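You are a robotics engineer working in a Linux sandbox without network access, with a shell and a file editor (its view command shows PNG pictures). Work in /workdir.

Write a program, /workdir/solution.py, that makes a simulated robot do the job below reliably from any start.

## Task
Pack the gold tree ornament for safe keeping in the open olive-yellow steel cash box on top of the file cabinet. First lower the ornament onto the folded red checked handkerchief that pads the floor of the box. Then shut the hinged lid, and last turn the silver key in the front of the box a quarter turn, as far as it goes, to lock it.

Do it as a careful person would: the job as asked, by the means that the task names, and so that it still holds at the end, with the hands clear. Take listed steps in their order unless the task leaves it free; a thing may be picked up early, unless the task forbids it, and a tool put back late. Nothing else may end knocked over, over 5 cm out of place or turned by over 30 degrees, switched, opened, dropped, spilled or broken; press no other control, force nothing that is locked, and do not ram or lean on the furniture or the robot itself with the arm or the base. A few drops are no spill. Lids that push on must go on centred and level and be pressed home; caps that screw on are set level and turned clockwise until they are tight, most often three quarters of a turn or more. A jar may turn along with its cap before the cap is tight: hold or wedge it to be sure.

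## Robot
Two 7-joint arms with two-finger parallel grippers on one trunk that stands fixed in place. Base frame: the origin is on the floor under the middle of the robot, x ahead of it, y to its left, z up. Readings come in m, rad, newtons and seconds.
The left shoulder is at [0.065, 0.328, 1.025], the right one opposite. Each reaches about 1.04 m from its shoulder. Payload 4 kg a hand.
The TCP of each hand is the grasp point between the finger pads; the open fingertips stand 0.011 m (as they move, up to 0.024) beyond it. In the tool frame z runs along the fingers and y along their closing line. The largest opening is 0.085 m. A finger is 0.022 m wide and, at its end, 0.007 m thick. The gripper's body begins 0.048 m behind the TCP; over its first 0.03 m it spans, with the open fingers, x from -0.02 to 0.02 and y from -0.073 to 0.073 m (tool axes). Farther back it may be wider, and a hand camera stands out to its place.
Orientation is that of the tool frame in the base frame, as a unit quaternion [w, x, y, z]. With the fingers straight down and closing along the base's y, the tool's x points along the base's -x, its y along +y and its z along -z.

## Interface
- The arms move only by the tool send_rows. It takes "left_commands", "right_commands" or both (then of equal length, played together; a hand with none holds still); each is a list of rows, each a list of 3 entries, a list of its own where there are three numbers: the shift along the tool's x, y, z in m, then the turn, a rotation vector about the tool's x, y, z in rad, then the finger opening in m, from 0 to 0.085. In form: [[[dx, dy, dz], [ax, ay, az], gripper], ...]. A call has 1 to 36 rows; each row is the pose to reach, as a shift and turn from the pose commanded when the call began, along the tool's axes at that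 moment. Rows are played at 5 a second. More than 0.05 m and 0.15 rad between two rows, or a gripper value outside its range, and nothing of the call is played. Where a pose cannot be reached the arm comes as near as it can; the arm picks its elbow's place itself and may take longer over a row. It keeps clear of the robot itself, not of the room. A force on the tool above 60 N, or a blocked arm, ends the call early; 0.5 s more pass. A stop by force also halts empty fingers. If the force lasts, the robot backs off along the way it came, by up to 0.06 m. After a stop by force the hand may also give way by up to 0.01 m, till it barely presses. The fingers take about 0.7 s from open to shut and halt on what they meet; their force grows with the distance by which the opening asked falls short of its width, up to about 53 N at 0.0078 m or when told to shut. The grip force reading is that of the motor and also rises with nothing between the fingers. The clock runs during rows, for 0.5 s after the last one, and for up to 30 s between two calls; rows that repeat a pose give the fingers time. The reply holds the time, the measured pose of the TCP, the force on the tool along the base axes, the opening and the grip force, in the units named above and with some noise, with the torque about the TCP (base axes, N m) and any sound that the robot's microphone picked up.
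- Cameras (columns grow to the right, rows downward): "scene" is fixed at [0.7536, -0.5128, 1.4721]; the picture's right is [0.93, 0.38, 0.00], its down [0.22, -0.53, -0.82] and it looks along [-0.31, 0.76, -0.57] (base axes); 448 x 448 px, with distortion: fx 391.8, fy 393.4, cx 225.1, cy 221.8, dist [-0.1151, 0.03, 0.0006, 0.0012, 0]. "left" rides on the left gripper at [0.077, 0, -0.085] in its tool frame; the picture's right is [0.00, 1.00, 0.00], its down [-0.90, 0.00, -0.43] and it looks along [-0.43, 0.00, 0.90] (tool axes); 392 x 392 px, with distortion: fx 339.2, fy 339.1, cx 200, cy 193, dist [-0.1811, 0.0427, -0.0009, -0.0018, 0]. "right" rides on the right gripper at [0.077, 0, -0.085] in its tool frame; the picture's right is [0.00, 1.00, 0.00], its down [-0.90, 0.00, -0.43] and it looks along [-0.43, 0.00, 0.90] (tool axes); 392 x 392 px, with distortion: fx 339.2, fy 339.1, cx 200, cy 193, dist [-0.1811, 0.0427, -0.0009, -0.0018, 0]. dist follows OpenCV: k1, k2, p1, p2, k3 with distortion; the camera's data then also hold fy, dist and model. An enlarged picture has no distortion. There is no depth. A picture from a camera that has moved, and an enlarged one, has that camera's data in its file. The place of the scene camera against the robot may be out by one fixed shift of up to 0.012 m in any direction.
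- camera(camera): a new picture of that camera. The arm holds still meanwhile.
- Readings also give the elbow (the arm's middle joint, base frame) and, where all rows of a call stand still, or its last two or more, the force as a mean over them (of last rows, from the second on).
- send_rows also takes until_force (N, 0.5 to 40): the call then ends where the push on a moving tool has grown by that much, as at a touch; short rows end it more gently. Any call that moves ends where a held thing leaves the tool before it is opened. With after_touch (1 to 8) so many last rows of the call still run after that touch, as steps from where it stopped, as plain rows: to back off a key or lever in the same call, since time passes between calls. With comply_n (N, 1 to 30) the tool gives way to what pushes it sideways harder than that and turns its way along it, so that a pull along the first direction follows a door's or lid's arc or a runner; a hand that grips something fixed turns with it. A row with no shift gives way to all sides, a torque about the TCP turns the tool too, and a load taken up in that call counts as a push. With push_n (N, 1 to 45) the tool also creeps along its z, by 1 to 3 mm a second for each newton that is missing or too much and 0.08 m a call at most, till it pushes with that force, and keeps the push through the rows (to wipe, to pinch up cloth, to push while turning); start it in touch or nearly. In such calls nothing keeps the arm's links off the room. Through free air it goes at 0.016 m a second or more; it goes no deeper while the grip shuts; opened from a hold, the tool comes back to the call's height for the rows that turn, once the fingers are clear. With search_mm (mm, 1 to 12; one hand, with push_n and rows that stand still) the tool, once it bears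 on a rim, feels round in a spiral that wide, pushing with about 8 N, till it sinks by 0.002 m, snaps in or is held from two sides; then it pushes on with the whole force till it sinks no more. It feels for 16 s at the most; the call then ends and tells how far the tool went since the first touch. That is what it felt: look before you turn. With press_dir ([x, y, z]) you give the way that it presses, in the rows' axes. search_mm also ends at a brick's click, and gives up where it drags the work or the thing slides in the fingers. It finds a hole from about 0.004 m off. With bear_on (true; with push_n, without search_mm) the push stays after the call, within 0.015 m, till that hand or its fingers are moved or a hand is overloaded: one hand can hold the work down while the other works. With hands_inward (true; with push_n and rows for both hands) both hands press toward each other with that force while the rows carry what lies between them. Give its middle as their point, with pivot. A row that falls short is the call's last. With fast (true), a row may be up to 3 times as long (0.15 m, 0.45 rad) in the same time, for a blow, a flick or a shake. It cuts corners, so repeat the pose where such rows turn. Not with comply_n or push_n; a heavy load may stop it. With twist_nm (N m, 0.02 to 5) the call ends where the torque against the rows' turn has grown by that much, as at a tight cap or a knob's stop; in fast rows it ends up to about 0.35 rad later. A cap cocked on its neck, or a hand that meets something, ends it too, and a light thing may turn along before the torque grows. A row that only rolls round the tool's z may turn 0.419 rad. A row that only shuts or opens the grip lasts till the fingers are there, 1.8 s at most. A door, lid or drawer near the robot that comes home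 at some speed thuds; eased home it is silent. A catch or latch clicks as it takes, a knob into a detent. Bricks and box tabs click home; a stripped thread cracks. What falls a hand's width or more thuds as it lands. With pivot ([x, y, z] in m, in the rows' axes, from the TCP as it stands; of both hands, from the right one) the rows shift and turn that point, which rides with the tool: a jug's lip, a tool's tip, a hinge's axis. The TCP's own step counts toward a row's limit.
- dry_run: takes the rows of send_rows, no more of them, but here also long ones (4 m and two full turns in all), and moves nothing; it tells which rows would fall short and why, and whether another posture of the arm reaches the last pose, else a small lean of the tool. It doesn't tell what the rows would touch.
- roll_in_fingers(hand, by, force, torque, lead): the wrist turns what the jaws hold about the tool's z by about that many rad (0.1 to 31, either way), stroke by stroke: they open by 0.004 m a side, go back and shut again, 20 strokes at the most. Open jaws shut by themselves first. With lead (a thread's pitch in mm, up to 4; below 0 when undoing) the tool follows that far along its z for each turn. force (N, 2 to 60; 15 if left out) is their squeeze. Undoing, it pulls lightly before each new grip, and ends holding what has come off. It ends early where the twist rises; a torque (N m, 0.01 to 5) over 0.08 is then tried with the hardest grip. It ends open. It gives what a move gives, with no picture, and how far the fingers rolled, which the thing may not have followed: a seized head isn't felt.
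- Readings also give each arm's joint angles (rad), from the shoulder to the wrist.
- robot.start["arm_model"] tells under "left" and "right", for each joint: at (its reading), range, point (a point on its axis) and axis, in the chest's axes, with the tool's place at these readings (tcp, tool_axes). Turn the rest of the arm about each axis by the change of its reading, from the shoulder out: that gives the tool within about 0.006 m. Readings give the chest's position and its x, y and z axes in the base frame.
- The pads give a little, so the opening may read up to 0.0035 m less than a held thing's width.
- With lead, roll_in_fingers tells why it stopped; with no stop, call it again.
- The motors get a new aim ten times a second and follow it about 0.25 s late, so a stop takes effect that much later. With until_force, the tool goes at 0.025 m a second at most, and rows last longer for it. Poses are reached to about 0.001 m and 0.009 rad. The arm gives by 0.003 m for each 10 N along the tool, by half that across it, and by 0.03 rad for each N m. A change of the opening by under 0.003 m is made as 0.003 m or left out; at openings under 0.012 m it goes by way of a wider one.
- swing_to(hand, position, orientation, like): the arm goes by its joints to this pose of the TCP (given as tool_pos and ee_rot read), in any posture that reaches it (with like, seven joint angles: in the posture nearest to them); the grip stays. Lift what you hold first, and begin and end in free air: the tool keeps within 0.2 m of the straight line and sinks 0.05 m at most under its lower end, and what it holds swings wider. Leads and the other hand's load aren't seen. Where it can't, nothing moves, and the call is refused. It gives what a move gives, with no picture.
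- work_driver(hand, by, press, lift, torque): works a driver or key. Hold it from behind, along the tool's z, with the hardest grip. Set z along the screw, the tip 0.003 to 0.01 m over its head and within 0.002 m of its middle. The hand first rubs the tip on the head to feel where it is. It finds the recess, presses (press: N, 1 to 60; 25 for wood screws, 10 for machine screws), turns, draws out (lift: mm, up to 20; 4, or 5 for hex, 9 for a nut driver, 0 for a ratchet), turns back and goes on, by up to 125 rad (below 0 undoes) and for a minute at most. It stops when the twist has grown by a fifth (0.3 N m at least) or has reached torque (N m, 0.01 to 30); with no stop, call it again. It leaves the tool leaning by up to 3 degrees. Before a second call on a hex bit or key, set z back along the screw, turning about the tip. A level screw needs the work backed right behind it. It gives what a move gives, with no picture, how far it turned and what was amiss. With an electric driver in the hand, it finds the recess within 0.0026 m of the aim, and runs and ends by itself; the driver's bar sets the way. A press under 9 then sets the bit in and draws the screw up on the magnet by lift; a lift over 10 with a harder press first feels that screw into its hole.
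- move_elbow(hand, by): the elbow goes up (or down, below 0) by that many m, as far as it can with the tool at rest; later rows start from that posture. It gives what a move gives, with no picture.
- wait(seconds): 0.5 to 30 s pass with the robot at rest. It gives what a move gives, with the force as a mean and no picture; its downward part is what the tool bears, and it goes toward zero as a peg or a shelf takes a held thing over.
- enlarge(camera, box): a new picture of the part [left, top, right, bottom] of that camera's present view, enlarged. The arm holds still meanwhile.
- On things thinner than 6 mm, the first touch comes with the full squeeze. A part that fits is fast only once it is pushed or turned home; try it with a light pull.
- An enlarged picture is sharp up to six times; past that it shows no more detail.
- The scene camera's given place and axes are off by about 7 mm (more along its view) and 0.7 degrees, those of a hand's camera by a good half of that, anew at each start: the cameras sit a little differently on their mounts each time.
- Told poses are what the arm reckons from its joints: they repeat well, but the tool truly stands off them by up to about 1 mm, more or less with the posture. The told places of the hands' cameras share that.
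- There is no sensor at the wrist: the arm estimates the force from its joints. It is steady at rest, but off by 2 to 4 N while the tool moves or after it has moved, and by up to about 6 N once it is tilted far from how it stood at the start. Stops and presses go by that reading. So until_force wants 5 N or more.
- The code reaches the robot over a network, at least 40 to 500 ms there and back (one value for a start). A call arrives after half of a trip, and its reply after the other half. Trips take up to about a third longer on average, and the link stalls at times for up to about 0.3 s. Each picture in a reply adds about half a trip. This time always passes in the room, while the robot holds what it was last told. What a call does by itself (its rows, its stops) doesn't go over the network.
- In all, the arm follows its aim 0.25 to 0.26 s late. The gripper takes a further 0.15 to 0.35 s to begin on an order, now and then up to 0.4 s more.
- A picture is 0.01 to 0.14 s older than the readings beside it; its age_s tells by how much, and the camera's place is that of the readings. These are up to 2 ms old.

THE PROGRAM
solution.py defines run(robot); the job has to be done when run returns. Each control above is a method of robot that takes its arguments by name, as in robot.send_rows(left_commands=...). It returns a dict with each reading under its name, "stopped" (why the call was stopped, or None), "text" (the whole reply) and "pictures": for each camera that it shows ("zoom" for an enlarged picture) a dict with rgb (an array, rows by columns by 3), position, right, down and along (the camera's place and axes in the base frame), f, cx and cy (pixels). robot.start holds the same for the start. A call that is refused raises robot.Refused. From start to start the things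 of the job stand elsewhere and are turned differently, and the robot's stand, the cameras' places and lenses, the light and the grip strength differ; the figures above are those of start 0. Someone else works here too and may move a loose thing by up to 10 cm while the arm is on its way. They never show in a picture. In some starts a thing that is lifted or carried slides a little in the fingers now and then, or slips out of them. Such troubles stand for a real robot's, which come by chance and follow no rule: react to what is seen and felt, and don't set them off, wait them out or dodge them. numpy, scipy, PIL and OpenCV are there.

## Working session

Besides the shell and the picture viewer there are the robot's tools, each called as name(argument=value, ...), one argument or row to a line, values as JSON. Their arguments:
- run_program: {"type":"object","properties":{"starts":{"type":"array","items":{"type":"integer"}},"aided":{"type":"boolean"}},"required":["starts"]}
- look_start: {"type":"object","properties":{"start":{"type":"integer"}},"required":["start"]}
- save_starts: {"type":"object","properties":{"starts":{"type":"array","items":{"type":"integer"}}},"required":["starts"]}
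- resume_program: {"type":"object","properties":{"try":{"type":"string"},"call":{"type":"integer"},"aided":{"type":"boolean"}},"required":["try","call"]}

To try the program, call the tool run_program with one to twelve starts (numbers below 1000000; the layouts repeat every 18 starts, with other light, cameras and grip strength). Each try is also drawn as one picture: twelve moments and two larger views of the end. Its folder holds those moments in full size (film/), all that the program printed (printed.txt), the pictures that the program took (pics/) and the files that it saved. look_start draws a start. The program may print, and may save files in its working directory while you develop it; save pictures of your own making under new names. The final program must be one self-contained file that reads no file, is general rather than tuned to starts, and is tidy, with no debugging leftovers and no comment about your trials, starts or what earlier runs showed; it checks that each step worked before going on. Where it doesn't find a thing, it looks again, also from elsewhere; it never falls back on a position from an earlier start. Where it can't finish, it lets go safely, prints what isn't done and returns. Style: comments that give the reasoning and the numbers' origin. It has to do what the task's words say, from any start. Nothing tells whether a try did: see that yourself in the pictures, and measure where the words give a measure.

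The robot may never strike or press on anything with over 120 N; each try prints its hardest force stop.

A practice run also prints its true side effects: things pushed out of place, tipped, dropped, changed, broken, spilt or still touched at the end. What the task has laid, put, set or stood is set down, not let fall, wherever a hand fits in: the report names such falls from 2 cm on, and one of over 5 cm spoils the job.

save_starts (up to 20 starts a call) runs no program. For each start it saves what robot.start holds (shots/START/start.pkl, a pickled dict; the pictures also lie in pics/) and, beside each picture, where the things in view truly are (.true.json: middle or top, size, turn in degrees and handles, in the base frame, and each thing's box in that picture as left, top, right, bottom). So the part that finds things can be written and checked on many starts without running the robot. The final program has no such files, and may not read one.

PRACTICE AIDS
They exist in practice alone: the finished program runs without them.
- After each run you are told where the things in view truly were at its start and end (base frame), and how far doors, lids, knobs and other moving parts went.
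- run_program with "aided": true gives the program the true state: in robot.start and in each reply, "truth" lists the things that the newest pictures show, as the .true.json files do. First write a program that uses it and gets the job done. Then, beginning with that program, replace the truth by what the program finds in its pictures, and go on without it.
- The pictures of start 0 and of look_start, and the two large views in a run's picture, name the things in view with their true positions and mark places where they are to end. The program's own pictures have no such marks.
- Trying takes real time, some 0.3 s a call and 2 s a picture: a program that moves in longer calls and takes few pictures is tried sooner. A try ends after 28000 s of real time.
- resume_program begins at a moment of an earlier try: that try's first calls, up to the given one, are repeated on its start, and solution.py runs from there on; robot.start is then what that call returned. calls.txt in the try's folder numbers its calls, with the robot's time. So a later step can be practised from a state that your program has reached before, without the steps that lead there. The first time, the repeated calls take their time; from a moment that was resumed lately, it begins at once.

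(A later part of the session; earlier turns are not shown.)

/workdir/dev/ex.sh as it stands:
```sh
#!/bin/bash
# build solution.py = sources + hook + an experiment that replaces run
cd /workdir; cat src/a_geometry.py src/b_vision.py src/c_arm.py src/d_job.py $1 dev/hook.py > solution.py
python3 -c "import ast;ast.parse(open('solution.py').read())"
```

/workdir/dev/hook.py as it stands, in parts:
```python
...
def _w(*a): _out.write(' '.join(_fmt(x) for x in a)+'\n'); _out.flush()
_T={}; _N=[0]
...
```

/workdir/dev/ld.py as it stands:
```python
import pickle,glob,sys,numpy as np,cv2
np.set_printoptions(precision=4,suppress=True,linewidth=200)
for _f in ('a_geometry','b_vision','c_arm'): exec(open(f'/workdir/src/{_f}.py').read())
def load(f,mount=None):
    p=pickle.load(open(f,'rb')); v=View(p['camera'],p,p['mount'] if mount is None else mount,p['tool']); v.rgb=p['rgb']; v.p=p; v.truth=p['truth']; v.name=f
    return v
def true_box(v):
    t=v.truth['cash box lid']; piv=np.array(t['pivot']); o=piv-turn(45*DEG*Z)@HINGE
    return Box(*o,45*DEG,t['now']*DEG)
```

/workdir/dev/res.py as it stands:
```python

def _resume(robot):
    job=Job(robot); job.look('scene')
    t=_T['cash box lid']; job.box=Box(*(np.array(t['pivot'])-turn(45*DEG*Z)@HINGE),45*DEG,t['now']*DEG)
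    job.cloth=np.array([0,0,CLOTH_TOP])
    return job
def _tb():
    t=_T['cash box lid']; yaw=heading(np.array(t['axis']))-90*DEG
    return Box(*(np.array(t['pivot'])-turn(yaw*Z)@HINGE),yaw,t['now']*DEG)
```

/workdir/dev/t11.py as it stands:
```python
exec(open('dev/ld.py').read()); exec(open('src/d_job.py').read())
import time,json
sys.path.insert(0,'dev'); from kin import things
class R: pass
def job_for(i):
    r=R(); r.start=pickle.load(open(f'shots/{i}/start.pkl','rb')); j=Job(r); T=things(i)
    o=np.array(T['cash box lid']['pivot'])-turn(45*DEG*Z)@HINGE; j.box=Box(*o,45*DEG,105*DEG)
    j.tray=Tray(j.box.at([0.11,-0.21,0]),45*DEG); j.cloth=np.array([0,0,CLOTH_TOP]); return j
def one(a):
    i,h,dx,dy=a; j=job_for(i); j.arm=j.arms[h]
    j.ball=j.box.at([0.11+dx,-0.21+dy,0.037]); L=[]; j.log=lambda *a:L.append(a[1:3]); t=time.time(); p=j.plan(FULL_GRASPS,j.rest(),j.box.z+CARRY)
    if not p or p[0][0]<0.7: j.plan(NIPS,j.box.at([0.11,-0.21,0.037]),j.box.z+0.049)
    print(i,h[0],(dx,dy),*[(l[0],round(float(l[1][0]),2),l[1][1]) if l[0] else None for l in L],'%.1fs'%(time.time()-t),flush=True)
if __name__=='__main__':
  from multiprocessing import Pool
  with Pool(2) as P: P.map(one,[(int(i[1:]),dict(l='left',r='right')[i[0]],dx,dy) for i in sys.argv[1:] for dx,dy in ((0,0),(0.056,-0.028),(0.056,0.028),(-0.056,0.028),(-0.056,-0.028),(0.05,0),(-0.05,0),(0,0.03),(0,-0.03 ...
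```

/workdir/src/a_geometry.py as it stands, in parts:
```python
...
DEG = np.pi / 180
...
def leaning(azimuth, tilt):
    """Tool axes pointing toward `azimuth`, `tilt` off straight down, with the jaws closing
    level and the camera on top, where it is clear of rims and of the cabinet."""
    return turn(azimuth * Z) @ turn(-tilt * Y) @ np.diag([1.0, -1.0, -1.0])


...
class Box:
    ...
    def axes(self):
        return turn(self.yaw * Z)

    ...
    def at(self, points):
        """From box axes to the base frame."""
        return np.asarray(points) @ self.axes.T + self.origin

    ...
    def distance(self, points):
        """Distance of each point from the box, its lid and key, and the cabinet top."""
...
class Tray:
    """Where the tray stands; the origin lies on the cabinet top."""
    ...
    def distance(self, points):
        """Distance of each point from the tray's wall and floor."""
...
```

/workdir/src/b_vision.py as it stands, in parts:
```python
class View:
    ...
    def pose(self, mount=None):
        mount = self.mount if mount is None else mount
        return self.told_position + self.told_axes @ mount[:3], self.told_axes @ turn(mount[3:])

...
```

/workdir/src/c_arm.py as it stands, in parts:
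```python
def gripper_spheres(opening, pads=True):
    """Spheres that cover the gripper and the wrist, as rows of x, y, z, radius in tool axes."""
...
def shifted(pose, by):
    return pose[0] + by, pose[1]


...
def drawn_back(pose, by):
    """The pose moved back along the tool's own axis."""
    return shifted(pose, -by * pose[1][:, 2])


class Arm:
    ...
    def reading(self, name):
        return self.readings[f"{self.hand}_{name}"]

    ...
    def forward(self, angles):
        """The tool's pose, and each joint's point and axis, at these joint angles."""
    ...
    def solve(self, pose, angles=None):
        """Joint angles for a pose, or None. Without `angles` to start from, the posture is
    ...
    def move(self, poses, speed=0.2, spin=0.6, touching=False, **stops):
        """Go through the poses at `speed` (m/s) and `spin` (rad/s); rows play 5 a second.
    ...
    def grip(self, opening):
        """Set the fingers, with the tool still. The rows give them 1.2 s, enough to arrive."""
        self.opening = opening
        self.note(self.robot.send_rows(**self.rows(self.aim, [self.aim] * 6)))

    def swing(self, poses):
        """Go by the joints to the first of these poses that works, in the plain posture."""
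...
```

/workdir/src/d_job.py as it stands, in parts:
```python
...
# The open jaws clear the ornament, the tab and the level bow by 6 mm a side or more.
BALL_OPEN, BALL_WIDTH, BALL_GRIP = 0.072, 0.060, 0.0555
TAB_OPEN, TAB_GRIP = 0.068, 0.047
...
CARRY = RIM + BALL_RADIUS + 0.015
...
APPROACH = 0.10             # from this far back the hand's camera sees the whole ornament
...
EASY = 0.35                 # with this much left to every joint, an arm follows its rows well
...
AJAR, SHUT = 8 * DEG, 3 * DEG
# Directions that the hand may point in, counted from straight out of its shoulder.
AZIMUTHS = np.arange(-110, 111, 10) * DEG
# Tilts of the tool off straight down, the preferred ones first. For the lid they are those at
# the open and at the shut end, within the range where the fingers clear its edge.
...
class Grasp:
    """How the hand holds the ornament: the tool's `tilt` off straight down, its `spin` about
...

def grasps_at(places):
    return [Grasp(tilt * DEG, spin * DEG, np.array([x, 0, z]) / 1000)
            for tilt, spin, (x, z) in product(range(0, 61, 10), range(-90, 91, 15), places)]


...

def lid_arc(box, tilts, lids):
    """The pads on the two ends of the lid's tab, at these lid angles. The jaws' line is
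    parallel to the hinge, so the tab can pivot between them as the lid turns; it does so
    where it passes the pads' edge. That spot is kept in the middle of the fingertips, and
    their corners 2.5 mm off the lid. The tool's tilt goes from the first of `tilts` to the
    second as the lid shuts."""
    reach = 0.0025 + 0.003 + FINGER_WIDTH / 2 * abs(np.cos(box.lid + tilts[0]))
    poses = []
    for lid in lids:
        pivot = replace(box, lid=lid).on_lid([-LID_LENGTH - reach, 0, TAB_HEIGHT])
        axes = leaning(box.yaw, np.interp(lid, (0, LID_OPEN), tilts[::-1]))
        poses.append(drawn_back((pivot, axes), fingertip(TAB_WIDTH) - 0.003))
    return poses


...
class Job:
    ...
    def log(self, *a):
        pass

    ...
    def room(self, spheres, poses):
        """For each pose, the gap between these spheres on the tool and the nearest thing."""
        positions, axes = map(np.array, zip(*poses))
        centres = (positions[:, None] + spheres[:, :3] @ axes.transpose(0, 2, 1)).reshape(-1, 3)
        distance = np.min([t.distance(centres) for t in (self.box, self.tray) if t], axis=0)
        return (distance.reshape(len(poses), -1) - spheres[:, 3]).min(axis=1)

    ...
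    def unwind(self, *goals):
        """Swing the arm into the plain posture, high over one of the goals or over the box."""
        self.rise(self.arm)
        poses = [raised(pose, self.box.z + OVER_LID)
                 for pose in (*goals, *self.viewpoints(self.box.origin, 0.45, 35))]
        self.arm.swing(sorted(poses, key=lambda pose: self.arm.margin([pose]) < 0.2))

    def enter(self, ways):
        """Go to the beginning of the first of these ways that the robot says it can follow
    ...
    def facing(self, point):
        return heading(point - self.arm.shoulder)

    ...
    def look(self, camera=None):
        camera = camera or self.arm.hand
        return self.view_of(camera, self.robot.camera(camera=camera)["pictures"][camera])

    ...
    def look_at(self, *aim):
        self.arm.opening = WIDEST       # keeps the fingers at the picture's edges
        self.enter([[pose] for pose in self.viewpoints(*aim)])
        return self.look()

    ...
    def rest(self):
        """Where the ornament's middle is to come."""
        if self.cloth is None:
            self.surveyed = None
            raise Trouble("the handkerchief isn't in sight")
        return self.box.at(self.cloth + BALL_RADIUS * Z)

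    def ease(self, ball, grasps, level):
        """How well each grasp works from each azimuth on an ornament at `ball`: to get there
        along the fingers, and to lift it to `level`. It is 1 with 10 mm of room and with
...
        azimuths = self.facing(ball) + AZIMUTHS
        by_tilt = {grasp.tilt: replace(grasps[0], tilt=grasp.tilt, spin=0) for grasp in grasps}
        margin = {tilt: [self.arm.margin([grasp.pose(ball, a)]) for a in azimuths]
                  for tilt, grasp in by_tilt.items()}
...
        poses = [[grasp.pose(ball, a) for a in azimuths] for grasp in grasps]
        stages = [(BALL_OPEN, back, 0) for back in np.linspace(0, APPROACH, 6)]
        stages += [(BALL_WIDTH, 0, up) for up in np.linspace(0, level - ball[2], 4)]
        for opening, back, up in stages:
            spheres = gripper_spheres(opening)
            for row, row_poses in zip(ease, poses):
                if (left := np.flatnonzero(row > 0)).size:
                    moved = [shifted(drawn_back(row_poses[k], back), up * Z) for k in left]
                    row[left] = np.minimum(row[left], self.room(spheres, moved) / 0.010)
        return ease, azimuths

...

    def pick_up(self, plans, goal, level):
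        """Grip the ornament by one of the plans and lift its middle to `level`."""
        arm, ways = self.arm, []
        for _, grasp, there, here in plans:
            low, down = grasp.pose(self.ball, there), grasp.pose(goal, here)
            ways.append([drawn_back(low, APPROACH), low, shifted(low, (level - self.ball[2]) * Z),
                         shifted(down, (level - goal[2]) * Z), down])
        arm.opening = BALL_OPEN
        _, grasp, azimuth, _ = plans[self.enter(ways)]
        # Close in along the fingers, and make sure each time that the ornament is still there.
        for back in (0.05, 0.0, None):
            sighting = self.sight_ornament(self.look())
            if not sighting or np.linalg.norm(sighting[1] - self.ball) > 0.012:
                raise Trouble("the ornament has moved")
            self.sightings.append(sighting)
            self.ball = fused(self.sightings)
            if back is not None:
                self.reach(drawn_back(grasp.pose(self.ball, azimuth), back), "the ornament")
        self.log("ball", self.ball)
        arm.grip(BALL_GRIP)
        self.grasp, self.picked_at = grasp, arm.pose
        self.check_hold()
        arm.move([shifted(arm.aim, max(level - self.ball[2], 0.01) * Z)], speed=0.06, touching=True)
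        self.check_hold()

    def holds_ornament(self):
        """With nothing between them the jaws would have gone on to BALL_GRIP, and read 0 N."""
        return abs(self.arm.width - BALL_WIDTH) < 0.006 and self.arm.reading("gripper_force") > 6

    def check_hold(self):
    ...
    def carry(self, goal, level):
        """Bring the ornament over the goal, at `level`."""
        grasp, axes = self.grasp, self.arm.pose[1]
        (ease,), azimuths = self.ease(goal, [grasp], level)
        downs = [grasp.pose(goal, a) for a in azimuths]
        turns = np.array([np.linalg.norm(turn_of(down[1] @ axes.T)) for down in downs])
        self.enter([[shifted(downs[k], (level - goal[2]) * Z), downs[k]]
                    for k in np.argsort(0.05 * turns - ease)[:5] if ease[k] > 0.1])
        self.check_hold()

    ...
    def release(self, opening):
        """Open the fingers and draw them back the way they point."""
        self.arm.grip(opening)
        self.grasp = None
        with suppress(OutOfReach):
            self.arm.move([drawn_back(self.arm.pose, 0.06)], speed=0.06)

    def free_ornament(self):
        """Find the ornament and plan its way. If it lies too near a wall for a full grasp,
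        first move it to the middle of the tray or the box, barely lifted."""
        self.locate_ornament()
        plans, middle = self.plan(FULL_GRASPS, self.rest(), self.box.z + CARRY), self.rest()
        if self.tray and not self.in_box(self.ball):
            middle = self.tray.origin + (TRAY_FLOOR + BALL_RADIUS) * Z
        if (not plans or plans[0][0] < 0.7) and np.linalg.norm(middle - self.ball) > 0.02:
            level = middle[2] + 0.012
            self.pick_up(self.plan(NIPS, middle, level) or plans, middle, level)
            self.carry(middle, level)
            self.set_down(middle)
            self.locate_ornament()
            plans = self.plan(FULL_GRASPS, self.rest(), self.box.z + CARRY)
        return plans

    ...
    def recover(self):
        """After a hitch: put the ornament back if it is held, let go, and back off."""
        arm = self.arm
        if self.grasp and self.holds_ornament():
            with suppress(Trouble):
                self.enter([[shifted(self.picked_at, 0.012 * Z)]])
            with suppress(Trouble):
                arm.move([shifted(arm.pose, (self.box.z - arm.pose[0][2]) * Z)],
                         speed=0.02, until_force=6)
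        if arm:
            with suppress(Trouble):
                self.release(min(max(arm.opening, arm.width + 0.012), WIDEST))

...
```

```bash
cd /workdir && (cat dev/res.py; cat <<'E'
def run(robot):
    job=_resume(robot); job.tray=Tray(job.box.at([0.11,-0.21,0]),45*DEG); arm=job.arm=job.arms['left']
    job.arms['right'].swing([(job.arms['right'].shoulder + [0.24, -0.08, 0.17], leaning(-0.3, 0.1))])
    job.unwind(); job.look_at(job.box.at([0.11,-0.21,0.03]),0.3,30)
    def ball(): job.look('scene'); job.look(); return np.array(_T['tree ornament']['centre'])
    for tilt,spin,az in ((0,0,-20),(40,45,30),(50,15,30)):
      for x,z in ((0,12),(0,18),(0,23),(0,27),(-5,12),(-10,18),(-13,22),(-16,25),(-16,12),(-19,12),(13,22)):
        g=Grasp(tilt*DEG,spin*DEG,np.array([x,0,z])/1e3); b=ball(); p=g.pose(b,az*DEG); arm.opening=BALL_OPEN
        if job.room(gripper_spheres(BALL_OPEN),[p])[0]<0.002: continue
        try:
            job.enter([[drawn_back(p,0.06),p]]); arm.move([p],speed=0.05)
            rec=[]; o=BALL_GRIP
            while True:
                arm.grip(o); rec.append('%.1f/%.0fN'%(arm.width*1e3,arm.reading('gripper_force')))
                if arm.reading('gripper_force')>14 or o<0.047: break
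                o-=0.0035
            b1=ball(); arm.move([shifted(arm.aim,0.012*Z)],speed=0.06,touching=True); rec.append('up %.1f/%.0fN'%(arm.width*1e3,arm.reading('gripper_force')))
            a=arm.aim; arm.move([shifted(a,job.box.axes[:,0]*-0.03),shifted(a,job.box.axes[:,0]*-0.03),a],speed=0.1); b2=ball(); rec.append('end %.1f/%.0fN'%(arm.width*1e3,arm.reading('gripper_force')))
            _w('NIP',(tilt,spin,x,z),*rec,'shift',np.round((b1-b)*1e3).tolist(),'lifted',np.round((b2-b)*1e3).tolist(),'tilt',_T['tree ornament']['tilt'])
            arm.move([shifted(a,-0.02*Z)],speed=0.015,until_force=6)
        except Trouble as t: _w('NIP',(tilt,spin,x,z),*rec,'TROUBLE',t)
        job.release(BALL_OPEN)
E
) > dev/e5.py; dev/ex.sh dev/e5.py
```

```text
(no output)
```

run_program(
  starts=[8],
  aided=true,
)

```text
start 8: the program crashed; ended at 25 s after 13 calls; force stops 0; side effects: none; picture: runs/020_start8/film.png
truly, at the start (base frame, m): tree ornament middle [0.792, 0.085, 0.77], turned -135.0 degrees; folded handkerchief middle [0.566, 0.156, 0.741], turned -135.0 degrees; cash box lid middle [0.661, 0.251, 0.886], turned to 105.0 degrees (shut 0.0, open 105.0); cash box key middle [0.494, 0.084, 0.778], turned to 90.0 degrees (shut 0.0, open 90.0); cash box middle [0.566, 0.156, 0.768], turned -45.0 degrees
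truly, at the end (base frame, m): tree ornament middle [0.792, 0.085, 0.77], turned -135.0 degrees; folded handkerchief middle [0.566, 0.156, 0.741], turned -135.0 degrees; cash box lid middle [0.661, 0.251, 0.886], turned to 105.0 degrees (shut 0.0, open 105.0); cash box key middle [0.494, 0.084, 0.778], turned to 90.0 degrees (shut 0.0, open 90.0); cash box middle [0.566, 0.156, 0.768], turned -45.0 degrees; clear tray middle [0.792, 0.085, 0.757], turned -45.0 degrees; writing pad middle [0.766, 0.04, 0.735], turned -45.0 degrees
truly, parts that move: cash box lid turns from 0 (shut) to 105 (open) degrees: 105 at the start, 105 to 105 on the way, 105 at the end; cash box key turns from 0 (shut) to 90 (open) degrees: 90 at the start, 90 to 90 on the way, 90 at the end
Traceback (most recent call last):
  File "solution.py", line 1459, in run
    job.enter([[drawn_back(p,0.06),p]]); arm.move([p],speed=0.05)
    ~~~~~~~~~^^^^^^^^^^^^^^^^^^^^^^^^^^
  File "solution.py", line 960, in enter
    raise OutOfReach(f"the {self.arm.hand} arm has no clear way there")
<run_path>.OutOfReach: the left arm has no clear way there

During handling of the above exception, another exception occurred:

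Traceback (most recent call last):
  File "solution.py", line 1527, in run
    _run(_Rb(robot))
    ~~~~^^^^^^^^^^^^
  File "solution.py", line 1469, in run
    except Trouble as t: _w('NIP',(tilt,spin,x,z),*rec,'TROUBLE',t)
                                                   ^^^
UnboundLocalError: cannot access local variable 'rec' where it is not associated with a value
```

```bash
cd /workdir && grep NIP runs/020*/log.txt | cut -c1-220
```

```text
(no output)
```

```bash
cd /workdir && sed -i 's/((0,0,-20),(40,45,30),(50,15,30))/((20,0,-10),(40,45,30),(50,15,30))/; s/b=ball(); p=g.pose/b=ball(); rec=[]; p=g.pose/' dev/e5.py; dev/ex.sh dev/e5.py
```

```text
(no output)
```

run_program(
  starts=[8],
  aided=true,
)

```text
start 8: the program ran to its end; ended at 391 s after 385 calls; force stops 0; side effects: none; picture: runs/021_start8/film.png
truly, at the start (base frame, m): tree ornament middle [0.792, 0.085, 0.77], turned -135.0 degrees; folded handkerchief middle [0.566, 0.156, 0.741], turned -135.0 degrees; cash box lid middle [0.661, 0.251, 0.886], turned to 105.0 degrees (shut 0.0, open 105.0); cash box key middle [0.494, 0.084, 0.778], turned to 90.0 degrees (shut 0.0, open 90.0); cash box middle [0.566, 0.156, 0.768], turned -45.0 degrees
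truly, at the end (base frame, m): tree ornament middle [0.81, 0.081, 0.77], turned -135.0 degrees; folded handkerchief middle [0.568, 0.16, 0.741], turned -132.0 degrees; cash box lid middle [0.658, 0.261, 0.886], turned to 105.0 degrees (shut 0.0, open 105.0); cash box key middle [0.5, 0.085, 0.778], turned to 90.0 degrees (shut 0.0, open 90.0); writing pad middle [0.766, 0.04, 0.735], turned -45.0 degrees; clear tray middle [0.794, 0.084, 0.757], turned -45.0 degrees; cash box middle [0.568, 0.16, 0.768], turned -42.0 degrees
truly, parts that move: cash box lid turns from 0 (shut) to 105 (open) degrees: 105 at the start, 105 to 105 on the way, 105 at the end; cash box key turns from 0 (shut) to 90 (open) degrees: 90 at the start, 90 to 90 on the way, 90 at the end
```

```bash
cd /workdir && grep NIP runs/021*/log.txt | cut -c1-220
```

```text
NIP (20 0 0 12) 61.7/21N up 61.7/21N end 61.7/21N shift (0.000 2.000 0.000) lifted (1.000 0.000 14.000) tilt 0
NIP (20 0 0 18) 61.7/25N up 61.2/25N end 61.2/24N shift (0.000 0.000 0.000) lifted (-1.000 0.000 13.000) tilt 1
NIP (20 0 0 23) 57.6/19N up 57.6/20N end 57.6/20N shift (1.000 0.000 0.000) lifted (0.000 0.000 11.000) tilt 0
NIP (20 0 0 27) 55.7/1N 55.7/17N up 55.7/18N end 55.7/18N shift (0.000 -1.000 0.000) lifted (0.000 0.000 12.000) tilt 0
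NIP (20 0 -5 12) 61.9/21N up 61.9/21N end 61.9/21N shift (0.000 -1.000 0.000) lifted (0.000 0.000 12.000) tilt 1
NIP (20 0 -10 18) 60.5/18N up 60.5/19N end 60.5/19N shift (0.000 0.000 0.000) lifted (0.000 0.000 12.000) tilt 1
NIP (20 0 -13 22) 58.1/17N up 58.1/16N end 58.1/16N shift (0.000 -1.000 0.000) lifted (1.000 -1.000 11.000) tilt 0
NIP (20 0 -16 25) 55.9/0N 55.7/18N up 55.7/19N end 55.7/18N shift (0.000 0.000 0.000) lifted (1.000 0.000 13.000) tilt 0
NIP (20 0 -16 12) 60.0/17N up 60.0/17N end 60.0/16N shift (0.000 0.000 0.000) lifted (0.000 0.000 12.000) tilt 1
NIP (20 0 -19 12) 59.3/16N up 59.3/16N end 59.3/16N shift (1.000 0.000 0.000) lifted (0.000 0.000 12.000) tilt 0
NIP (20 0 13 22) 58.1/20N up 58.1/20N end 58.1/20N shift (0.000 1.000 0.000) lifted (0.000 0.000 11.000) tilt 1
NIP (40 45 0 18) 60.5/17N up 60.5/17N end 60.5/17N shift (0.000 0.000 0.000) lifted (0.000 0.000 12.000) tilt 1
NIP (40 45 0 23) 58.8/21N up 58.8/21N end 58.8/21N shift (0.000 0.000 0.000) lifted (1.000 0.000 12.000) tilt 0
NIP (40 45 0 27) 56.4/2N 56.4/16N TROUBLE stopped in row 3 (left hand): the held thing left the tool
NIP (40 45 -5 12) 61.7/22N up 61.7/21N end 61.7/21N shift (0.000 1.000 0.000) lifted (0.000 1.000 11.000) tilt 0
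NIP (40 45 -10 18) 60.5/16N up 60.5/17N end 60.5/17N shift (0.000 0.000 0.000) lifted (1.000 0.000 12.000) tilt 1
NIP (40 45 -13 22) 59.3/16N up 59.3/17N end 59.3/17N shift (1.000 -1.000 0.000) lifted (-1.000 0.000 12.000) tilt 0
NIP (40 45 13 22) 58.8/16N up 58.8/16N end 58.8/16N shift (0.000 -1.000 0.000) lifted (-1.000 -1.000 13.000) tilt 1
NIP (50 15 0 18) 60.0/17N up 60.0/17N end 60.0/17N shift (0.000 0.000 0.000) lifted (0.000 0.000 12.000) tilt 0
NIP (50 15 0 23) 58.8/21N up 58.8/20N end 58.8/21N shift (0.000 1.000 0.000) lifted (0.000 1.000 12.000) tilt 1
NIP (50 15 0 27) 57.1/41N up 57.1/41N end 57.1/41N shift (0.000 1.000 0.000) lifted (0.000 0.000 12.000) tilt 1
NIP (50 15 -13 22) 58.8/17N up 58.8/17N end 58.8/16N shift (0.000 1.000 0.000) lifted (1.000 2.000 13.000) tilt 0
NIP (50 15 -16 25) 56.9/3N 56.9/18N up 56.9/18N end 56.9/18N shift (0.000 0.000 0.000) lifted (0.000 0.000 12.000) tilt 0
NIP (50 15 13 22) 58.1/16N up 58.1/16N end 58.1/16N shift (0.000 1.000 0.000) lifted (1.000 1.000 13.000) tilt 1
```

```bash
cd /workdir && python3 - <<'E'
import re
L=open('runs/021_start8/log.txt').read().split('\n'); last=None
for i,l in enumerate(L):
    m=re.search(r'hinge (\S+ \S+)',l)
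    if m and 'TRUE' in l:
        if last and m[1]!=last:
            print('-----'); print('\n'.join(x[:170] for x in L[max(0,i-7):i+1] if 'pic' not in x)); print([x[:30] for x in L[i:] if x.startswith('NIP')][0])
        last=m[1]
E
```

```text
-----
   send_ l t9 F [-0.4, -0.3, 0.0] T [0.13, -0.22, 0.07] w 0.0852 0 q [2.0,-0.6,1.4,1.5,0.6,1.7,2.5] ez 1.37
   swing l t17 F [-0.7, 0.0, -0.1] T [0.0, -0.23, 0.12] w 0.0852 0 q [0.3,0.4,-0.0,1.1,0.0,1.3,-0.0] ez 1.41
   send_ l t19 F [0.3, 0.6, 0.3] T [0.08, -0.01, -0.05] w 0.0852 0 q [1.0,0.7,0.7,1.8,0.2,-0.1,-0.8] ez 1.34
   send_ l t23 F [2.4, -1.9, 2.4] T [0.39, 0.34, 0.12] w 0.0725 0 q [0.3,1.0,-0.0,1.0,0.1,0.8,-0.2] ez 1.25
      TRUE ball [0.792,0.085,0.77] tilt 0 hinge [0.63,0.224,0.803] [-0.73,0.68] lid 105.0 key 90.0
NIP (20 0 0 12) 61.7/21N up 61
-----
NIP (20 0 0 12) 61.7/21N up 61.7/21N end 61.7/21N shift (0.000 2.000 0.000) lifted (1.000 0.000 14.000) tilt 0
   send_ l t33 F [1.2, 0.1, 1.5] T [0.01, 0.22, 0.15] w 0.0617 21 q [0.3,1.1,-0.0,0.9,0.1,0.8,-0.2] ez 1.21 stopped in row 8 (left hand): the force on the tool changed by
      TRUE ball [0.794,0.085,0.77] tilt 0 hinge [0.63,0.224,0.803] [-0.73,0.68] lid 105.0 key 90.0
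   send_ l t35 F [1.1, 0.1, 1.1] T [0.04, 0.2, 0.14] w 0.0720 0 q [0.3,1.1,-0.0,0.9,0.1,0.8,-0.2] ez 1.21
   send_ l t37 F [2.6, -0.8, -1.6] T [0.01, 0.1, -0.15] w 0.0720 0 q [0.3,1.0,-0.0,1.0,0.1,0.8,-0.2] ez 1.25
      TRUE ball [0.794,0.085,0.77] tilt 0 hinge [0.629,0.225,0.803] [-0.74,0.68] lid 105.0 key 90.0
NIP (20 0 0 18) 61.7/25N up 61
-----
      TRUE ball [0.794,0.085,0.77] tilt 0 hinge [0.63,0.224,0.803] [-0.73,0.68] lid 105.0 key 90.0
   send_ l t35 F [1.1, 0.1, 1.1] T [0.04, 0.2, 0.14] w 0.0720 0 q [0.3,1.1,-0.0,0.9,0.1,0.8,-0.2] ez 1.21
   send_ l t37 F [2.6, -0.8, -1.6] T [0.01, 0.1, -0.15] w 0.0720 0 q [0.3,1.0,-0.0,1.0,0.1,0.8,-0.2] ez 1.25
      TRUE ball [0.794,0.085,0.77] tilt 0 hinge [0.629,0.225,0.803] [-0.74,0.68] lid 105.0 key 90.0
   send_ l t38 F [1.1, -0.8, 1.7] T [0.23, 0.05, 0.01] w 0.0725 0 q [0.3,1.0,-0.0,1.0,0.1,0.8,-0.2] ez 1.26
      TRUE ball [0.794,0.085,0.77] tilt 0 hinge [0.628,0.226,0.803] [-0.74,0.67] lid 105.0 key 90.0
NIP (20 0 0 18) 61.7/25N up 61
-----
      TRUE ball [0.8,0.084,0.77] tilt 0 hinge [0.628,0.226,0.803] [-0.74,0.67] lid 105.0 key 90.0
   send_ l t175 F [0.2, 0.7, 0.7] T [0.03, 0.18, 0.1] w 0.0720 0 q [0.3,1.2,0.0,0.7,0.1,0.9,-0.2] ez 1.18
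   send_ l t177 F [0.2, 1.1, -0.4] T [-0.01, -0.01, 0.0] w 0.0720 0 q [0.3,1.1,0.0,0.8,0.1,0.9,-0.2] ez 1.23
   send_ l t178 F [2.2, -2.1, -1.3] T [0.13, 0.08, -0.02] w 0.0715 0 q [0.4,1.0,0.0,1.0,0.1,0.8,-0.2] ez 1.26
   send_ l t180 F [-0.7, -0.1, 0.6] T [0.01, -0.13, 0.02] w 0.0720 0 q [0.3,1.1,0.0,0.9,0.1,0.8,-0.2] ez 1.22
      TRUE ball [0.8,0.084,0.77] tilt 0 hinge [0.628,0.227,0.803] [-0.74,0.67] lid 105.0 key 90.0
NIP (20 0 13 22) 58.1/20N up 5
-----
NIP (20 0 13 22) 58.1/20N up 58.1/20N end 58.1/20N shift (0.000 1.000 0.000) lifted (0.000 0.000 11.000) tilt 1
   send_ l t188 F [-0.1, 1.0, 0.8] T [-0.01, -0.01, 0.02] w 0.0581 20 q [0.4,1.1,0.0,0.9,0.1,0.8,-0.2] ez 1.22 stopped in row 8 (left hand): the force on the tool changed
      TRUE ball [0.801,0.084,0.77] tilt 1 hinge [0.628,0.227,0.803] [-0.74,0.67] lid 105.0 key 90.0
   send_ l t190 F [0.2, 0.6, -0.1] T [0.0, 0.04, 0.05] w 0.0720 0 q [0.4,1.1,0.0,0.9,0.1,0.8,-0.2] ez 1.22
      TRUE ball [0.801,0.083,0.77] tilt 0 hinge [0.628,0.227,0.803] [-0.74,0.67] lid 105.0 key 90.0
   send_ l t192 F [-0.1, -0.2, 0.4] T [0.21, 0.09, -0.1] w 0.0720 0 q [0.4,1.0,0.0,1.0,0.1,0.8,-0.2] ez 1.26
      TRUE ball [0.801,0.083,0.77] tilt 0 hinge [0.628,0.227,0.803] [-0.75,0.67] lid 105.0 key 90.0
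NIP (40 45 0 18) 60.5/17N up 6
```

```bash
cd /workdir && cat > dev/t26.py <<'E'
exec(open('dev/t11.py').read().split("def one")[0])
j=job_for(8); j.arm=arm=j.arms['left']; b=np.array([0.792,0.085,0.77]); g=Grasp(20*DEG,0,np.array([0,0,0.012])); p=g.pose(b,-10*DEG)
sp=gripper_spheres(BALL_OPEN)
for back in (0,0.02,0.04,0.06,0.08):
    q=drawn_back(p,back); c=q[0]+sp[:,:3]@q[1].T; d=j.box.distance(c)-sp[:,3]; k=d.argmin()
    ang=arm.solve(q); _,pts,_=arm.forward(ang); 
    link=np.vstack([np.linspace(pts[3],pts[5],12),np.linspace(pts[5],pts[6],5)])
    print(back,round(d[k]*1e3,1),sp[k],'forearm axis dist',np.round(j.box.distance(link).min()*1e3),ang.round(1), np.round((pts[5]-q[0])@q[1],3),np.round((pts[6]-q[0])@q[1],3),np.round((pts[4]-q[0])@q[1],3))
E
python3 dev/t26.py
```

```text
0 11.1 [ 0.     0.    -0.115  0.045] forearm axis dist 57.0 [ 0.4  1.1  0.1  0.9  0.   0.8 -0.2] [-0.   -0.   -0.31] [-0.    -0.    -0.142] [-0.074 -0.014 -0.385]
0.02 7.6 [-0.007  -0.06   -0.0665  0.011 ] forearm axis dist 59.0 [ 0.4  1.1  0.1  0.9  0.   0.8 -0.2] [-0.   -0.   -0.31] [-0.    -0.    -0.142] [-0.074 -0.014 -0.384]
0.04 1.0 [-0.007  -0.06   -0.0665  0.011 ] forearm axis dist 64.0 [ 0.4  1.   0.1  1.   0.   0.8 -0.2] [-0.   -0.   -0.31] [-0.    -0.    -0.142] [-0.075 -0.015 -0.383]
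0.06 -4.6 [-0.007  -0.06   -0.0665  0.011 ] forearm axis dist 69.0 [ 0.4  1.   0.1  1.   0.   0.8 -0.2] [-0.   -0.   -0.31] [-0.    -0.    -0.142] [-0.076 -0.015 -0.381]
0.08 -10.2 [-0.007  -0.06   -0.0665  0.011 ] forearm axis dist 75.0 [ 0.4  1.   0.1  1.   0.   0.8 -0.2] [-0.   -0.   -0.31] [-0.    -0.    -0.142] [-0.078 -0.015 -0.38 ]
```

```bash
cd /workdir && cat > dev/t27.py <<'E'
exec(open('dev/t11.py').read().split("def one")[0])
import __main__
def one(a):
    i,dx,dy=a
    j=job_for(i); j.arm=j.arms['left']; ball=j.box.at([0.11+dx/1e3,-0.21+dy/1e3,0.037])
    G=[Grasp(t*DEG,s*DEG,np.array([x,0,z])/1e3) for t,s,(x,z) in product(range(35,71,5),range(15,76,5),[(-16,25),(-19,18),(-19,12),(-13,22),(0,27),(-10,27),(-20,22)])]
    __main__.AZIMUTHS=np.arange(25,66,2.5)*DEG
    e,az=j.ease(ball,G,j.box.z+0.049)
    o=[]
    for k in np.argsort(-e.ravel())[:8]:
        g,a=np.unravel_index(k,e.shape); o.append((round(float(e[g,a]),2),round(G[g].tilt/DEG),round(G[g].spin/DEG),(G[g].held[::2]*1e3).round().tolist(),round(az[a]/DEG)))
    print(i,dx,dy,*o,sep='\n  ')
from multiprocessing import Pool
with Pool(2) as P: P.map(one,[(11,55,26),(11,57,28)])
E
time python3 dev/t27.py
```

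```text
11
  57
  28
  (0.96, 55, 50, [-20.0, 22.0], 38)
  (0.85, 50, 55, [-16.0, 25.0], 35)
  (0.84, 50, 55, [-20.0, 22.0], 35)
  (0.83, 60, 50, [-20.0, 22.0], 40)
  (0.81, 55, 55, [-20.0, 22.0], 38)
  (0.81, 60, 45, [-20.0, 22.0], 40)
  (0.77, 50, 50, [-20.0, 22.0], 35)
  (0.76, 55, 50, [-19.0, 18.0], 38)
11
  55
  26
  (1.0, 50, 55, [-16.0, 25.0], 35)
  (1.0, 55, 50, [-20.0, 22.0], 38)
  (1.0, 50, 50, [-20.0, 22.0], 35)
  (1.0, 50, 55, [-20.0, 22.0], 35)
  (0.88, 50, 50, [-19.0, 18.0], 35)
  (0.85, 50, 60, [-16.0, 25.0], 35)
  (0.81, 60, 45, [-20.0, 22.0], 40)
  (0.81, 60, 50, [-20.0, 22.0], 40)
real	0m2.505s
user	0m4.065s
sys	0m0.112s
```

```bash
cd /workdir && python3 - <<'PY'
s=open('src/d_job.py').read()
s=s.replace('''# Directions that the hand may point in, counted from straight out of its shoulder.
AZIMUTHS = np.arange(-110, 111, 10) * DEG
''','')
a=s.index("def grasps_at("); b=s.index("def lid_arc(")
s=s[:a]+'''# Places of the ornament's middle in the tool, as (x, z) in mm. The pads span 11 mm each way in
# x and end at z = 19 mm. A full grasp has the ornament's widest part well on them. A nip has
# it at or up to 8 mm past their edge: that is within the rubber's friction, and enough to move
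# it out of a corner where no finger fits beside it.
FULL_GRASPS = [(0, 2), (0, 7), (0, 12), (-5, 12), (5, 12)]
NIPS = [(0, 18), (0, 23), (0, 27)] + [
    (side * x, z) for side in (-1, 1) for x, z in ((10, 18), (13, 22), (16, 12), (16, 25))]


'''+s[b:]
a=s.index("    def ease("); b=s.index("    def pick_up(")
s=s[:a]+'''    def ease(self, ball, grasps, level, step):
        """How well each grasp works on an ornament at `ball`, from azimuths `step` degrees
        apart: to get there along the fingers, and to lift it to `level`. It is 1 with 10 mm
        of room and with EASY left to every joint, and less with less of either."""
        azimuths = self.facing(ball) + np.arange(-110, 111, step) * DEG
        by_tilt = {grasp.tilt: replace(grasps[0], tilt=grasp.tilt, spin=0) for grasp in grasps}
        margin = {tilt: [self.arm.margin([grasp.pose(ball, a)]) for a in azimuths]
                  for tilt, grasp in by_tilt.items()}
        ease = np.minimum(np.array([margin[grasp.tilt] for grasp in grasps]) / EASY, 1)
        opened, shut = gripper_spheres(BALL_OPEN), gripper_spheres(BALL_WIDTH)
        stages = [(opened, back, 0) for back in np.linspace(0, APPROACH, 6)]
        stages += [(shut, 0, up) for up in np.linspace(0, level - ball[2], 4)]
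        for grasp, row in zip(grasps, ease):
            poses = {k: grasp.pose(ball, azimuths[k]) for k in np.flatnonzero(row > 0)}
            for spheres, back, up in stages:
                if (left := np.flatnonzero(row > 0)).size:
                    moved = [shifted(drawn_back(poses[k], back), up * Z) for k in left]
                    row[left] = np.minimum(row[left], self.room(spheres, moved) / 0.010)
        return ease, azimuths

    def plan(self, places, goal, level):
        """The best grasps, one for each azimuth, that work both where the ornament lies and
        at the goal. The hand only turns about the vertical in between, so the ornament stays
        upright. Where room is tight, the angles are tried in finer steps. Returns rows of
        ease, grasp, and the azimuths at the two places."""
        for step in (10, 5):
            grasps = [Grasp(tilt * DEG, spin * DEG, np.array([x, 0, z]) / 1000)
                      for tilt in range(0, 61, step) for spin in np.arange(-90, 91, 1.5 * step)
                      for x, z in places]
            pick, there = self.ease(self.ball, grasps, level, step)
            place, here = self.ease(goal, grasps, level, step)
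            pick, place, there = pick[:, :, None], place[:, None, :], there[:, None]
            ease = np.minimum(pick, place)
            # The tighter place counts most; small turns of hand and arm decide between equals.
            score = (ease + 0.1 * (pick + place) - np.array([[[g.cost]] for g in grasps])
                     - 0.05 * np.abs(there - here) - 0.03 * np.abs(there - there.mean()))
            score[ease < 0.15] = -np.inf
            plans = []
            for a in np.argsort(-score.max(axis=(0, 2)))[:5]:
                g, b = np.unravel_index(score[:, a].argmax(), score[:, a].shape)
                if np.isfinite(score[g, a, b]):
                    plans.append((ease[g, a, b], grasps[g], there[a, 0], here[b]))
            self.log("plans", len(plans), *[(p[0], np.round([p[1].tilt / DEG, p[1].spin / DEG, *p[1].held[::2] * 1e3, p[2] / DEG, p[3] / DEG]).astype(int).tolist()) for p in plans[:2]])
            if roomy(plans):
                break
        return plans

'''+s[b:]
s=s.replace('''def lid_arc(box''','''def roomy(plans):
    """Whether the best plan has 5 mm of room, twice what the pictures may be off by."""
    return bool(plans) and plans[0][0] > 0.5


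def lid_arc(box''')
s=s.replace("(ease,), azimuths = self.ease(goal, [grasp], level)","(ease,), azimuths = self.ease(goal, [grasp], level, 5)")
s=s.replace("if (not plans or plans[0][0] < 0.7) and np.linalg.norm(middle - self.ball) > 0.02:","if not roomy(plans) and np.linalg.norm(middle - self.ball) > 0.02:")
s=s.replace('''        arm.grip(BALL_GRIP)
        self.grasp, self.picked_at''','''        for opening in BALL_GRIPS:      # a nip meets the ornament where it is narrower
            arm.grip(opening)
            if arm.reading("gripper_force") > 14:
                break
        self.grasp, self.picked_at''')
s=s.replace('''        """With nothing between them the jaws would have gone on to BALL_GRIP, and read 0 N."""
        return abs(self.arm.width - BALL_WIDTH) < 0.006 and self.arm.reading("gripper_force") > 6
''','''        """With nothing between them the jaws would have reached their opening, and read 0 N."""
        return abs(self.arm.width - BALL_WIDTH) < 0.008 and self.arm.reading("gripper_force") > 6
''')
s=s.replace("BALL_OPEN, BALL_WIDTH, BALL_GRIP = 0.072, 0.060, 0.0555","BALL_OPEN, BALL_WIDTH, BALL_GRIPS = 0.072, 0.060, (0.0555, 0.052, 0.0485)")
s=s.replace("self.release(min(max(arm.opening, arm.width + 0.012), WIDEST))","self.release(max(arm.opening, min(arm.width + 0.016, BALL_OPEN)))")
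open('src/d_job.py','w').write(s)
PY
cat > dev/t25.py <<'E'
exec(open('dev/t11.py').read().split("def one")[0])
def one(a):
    i,dx,dy=a; j=job_for(i); o=[]; t=time.time()
    for h in ('left','right'):
        j.arm=j.arms[h]; j.ball=j.box.at([0.11+dx/1e3,-0.21+dy/1e3,0.037]); L=[]; j.log=lambda *a:L.append(a[1:3]); p=j.plan(FULL_GRASPS,j.rest(),j.box.z+CARRY)
        if not roomy(p): p=j.plan(NIPS,j.box.at([0.11,-0.21,0.037]),j.box.z+0.049) or p
        o+=[h[0],*[(round(float(l[1][0]),2),l[1][1]) if l[0] else None for l in L]]
        if roomy(p): break
    print(i,(dx,dy),*o,'%.0fs'%(time.time()-t),flush=True)
if __name__=='__main__':
  from multiprocessing import Pool
  with Pool(2) as P: P.map(one,[(int(i),dx,dy) for i in sys.argv[1:] for dx,dy in ((57,27),(58,15),(57,-27),(-57,27),(-57,-27))],1)
E
time python3 dev/t25.py 11 13 5 0
```

```text
11 (58, 15) l None None (0.63, [50, 45, -16, 25, 30, 36]) 36s
11 (57, 27) l None None None (0.78, [45, 52, -16, 25, 35, -4]) 50s
11 (57, -27) l (0.2, [40, 45, -5, 12, 8, -33]) (0.2, [40, 45, -5, 12, 8, -33]) (0.88, [40, 60, -16, 25, 8, 6]) 35s
11 (-57, 27) l None None (0.81, [50, 15, -16, 25, 44, 26]) 36s
11 (-57, -27) l (0.38, [30, 90, 0, 12, -48, -53]) (0.39, [30, 90, 0, 12, -43, -43]) (0.73, [30, 90, 0, 18, -38, 16]) 36s
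13 (57, 27) l None None (0.54, [50, 45, -16, 25, 39, 35]) 36s
13 (58, 15) l None (0.2, [45, 45, -5, 12, 33, -35]) (0.54, [40, 45, -16, 12, 28, 25]) 36s
13 (57, -27) l None (0.21, [40, 52, -5, 12, 12, -30]) (0.59, [40, 45, 0, 18, 17, 5]) 36s
13 (-57, 27) l None None (0.81, [50, 15, -16, 25, 42, 35]) 36s
13 (-57, -27) l (0.4, [30, 90, -5, 12, -50, -55]) (0.4, [30, 90, 0, 12, -45, -45]) (0.86, [30, 90, -10, 18, -50, 15]) 37s
5 (58, 15) l (0.57, [30, 60, -5, 12, 79, 79]) 5s
5 (57, 27) l (0.43, [30, 75, -5, 12, 79, 79]) (0.43, [30, 75, -5, 12, 79, 79]) (0.97, [30, 60, -10, 18, 59, 54]) 43s
5 (57, -27) l (0.45, [30, 90, -5, 12, 17, -1]) (0.45, [30, 90, -5, 12, 17, -1]) (0.97, [30, 90, 0, 18, 47, 44]) 44s
5 (-57, 27) l (0.27, [30, -60, -5, 12, -140, -61]) (0.38, [30, -68, -5, 12, -140, -46]) (0.97, [30, -60, -10, 18, -140, -116]) 42s
5 (-57, -27) l (0.37, [30, 90, 0, 12, -41, -71]) (0.39, [30, 90, 0, 12, -46, -76]) (0.93, [30, 90, 0, 18, -41, 24]) 43s
0 (58, 15) l (0.52, [50, 30, -5, 12, 48, -65]) 5s
0 (57, 27) l (0.27, [30, 60, -5, 12, 49, 65]) (0.36, [30, 68, -5, 12, 49, 75]) (1.0, [40, 45, -13, 22, 49, 44]) 37s
0 (57, -27) l (0.45, [30, 90, -5, 12, 17, -5]) (0.45, [30, 90, -5, 12, 17, -5]) (1.0, [30, 60, 0, 23, 17, 14]) 37s
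0 (-57, 27) l None None (1.0, [30, 30, -16, 25, 51, 34]) 38s
0 (-57, -27) l (0.4, [30, 90, 5, 12, -41, -45]) (0.4, [30, 90, 0, 12, -46, -45]) (0.93, [30, 90, 0, 18, -41, 24]) 38s
real	6m6.815s
user	11m37.354s
sys	0m1.309s
```

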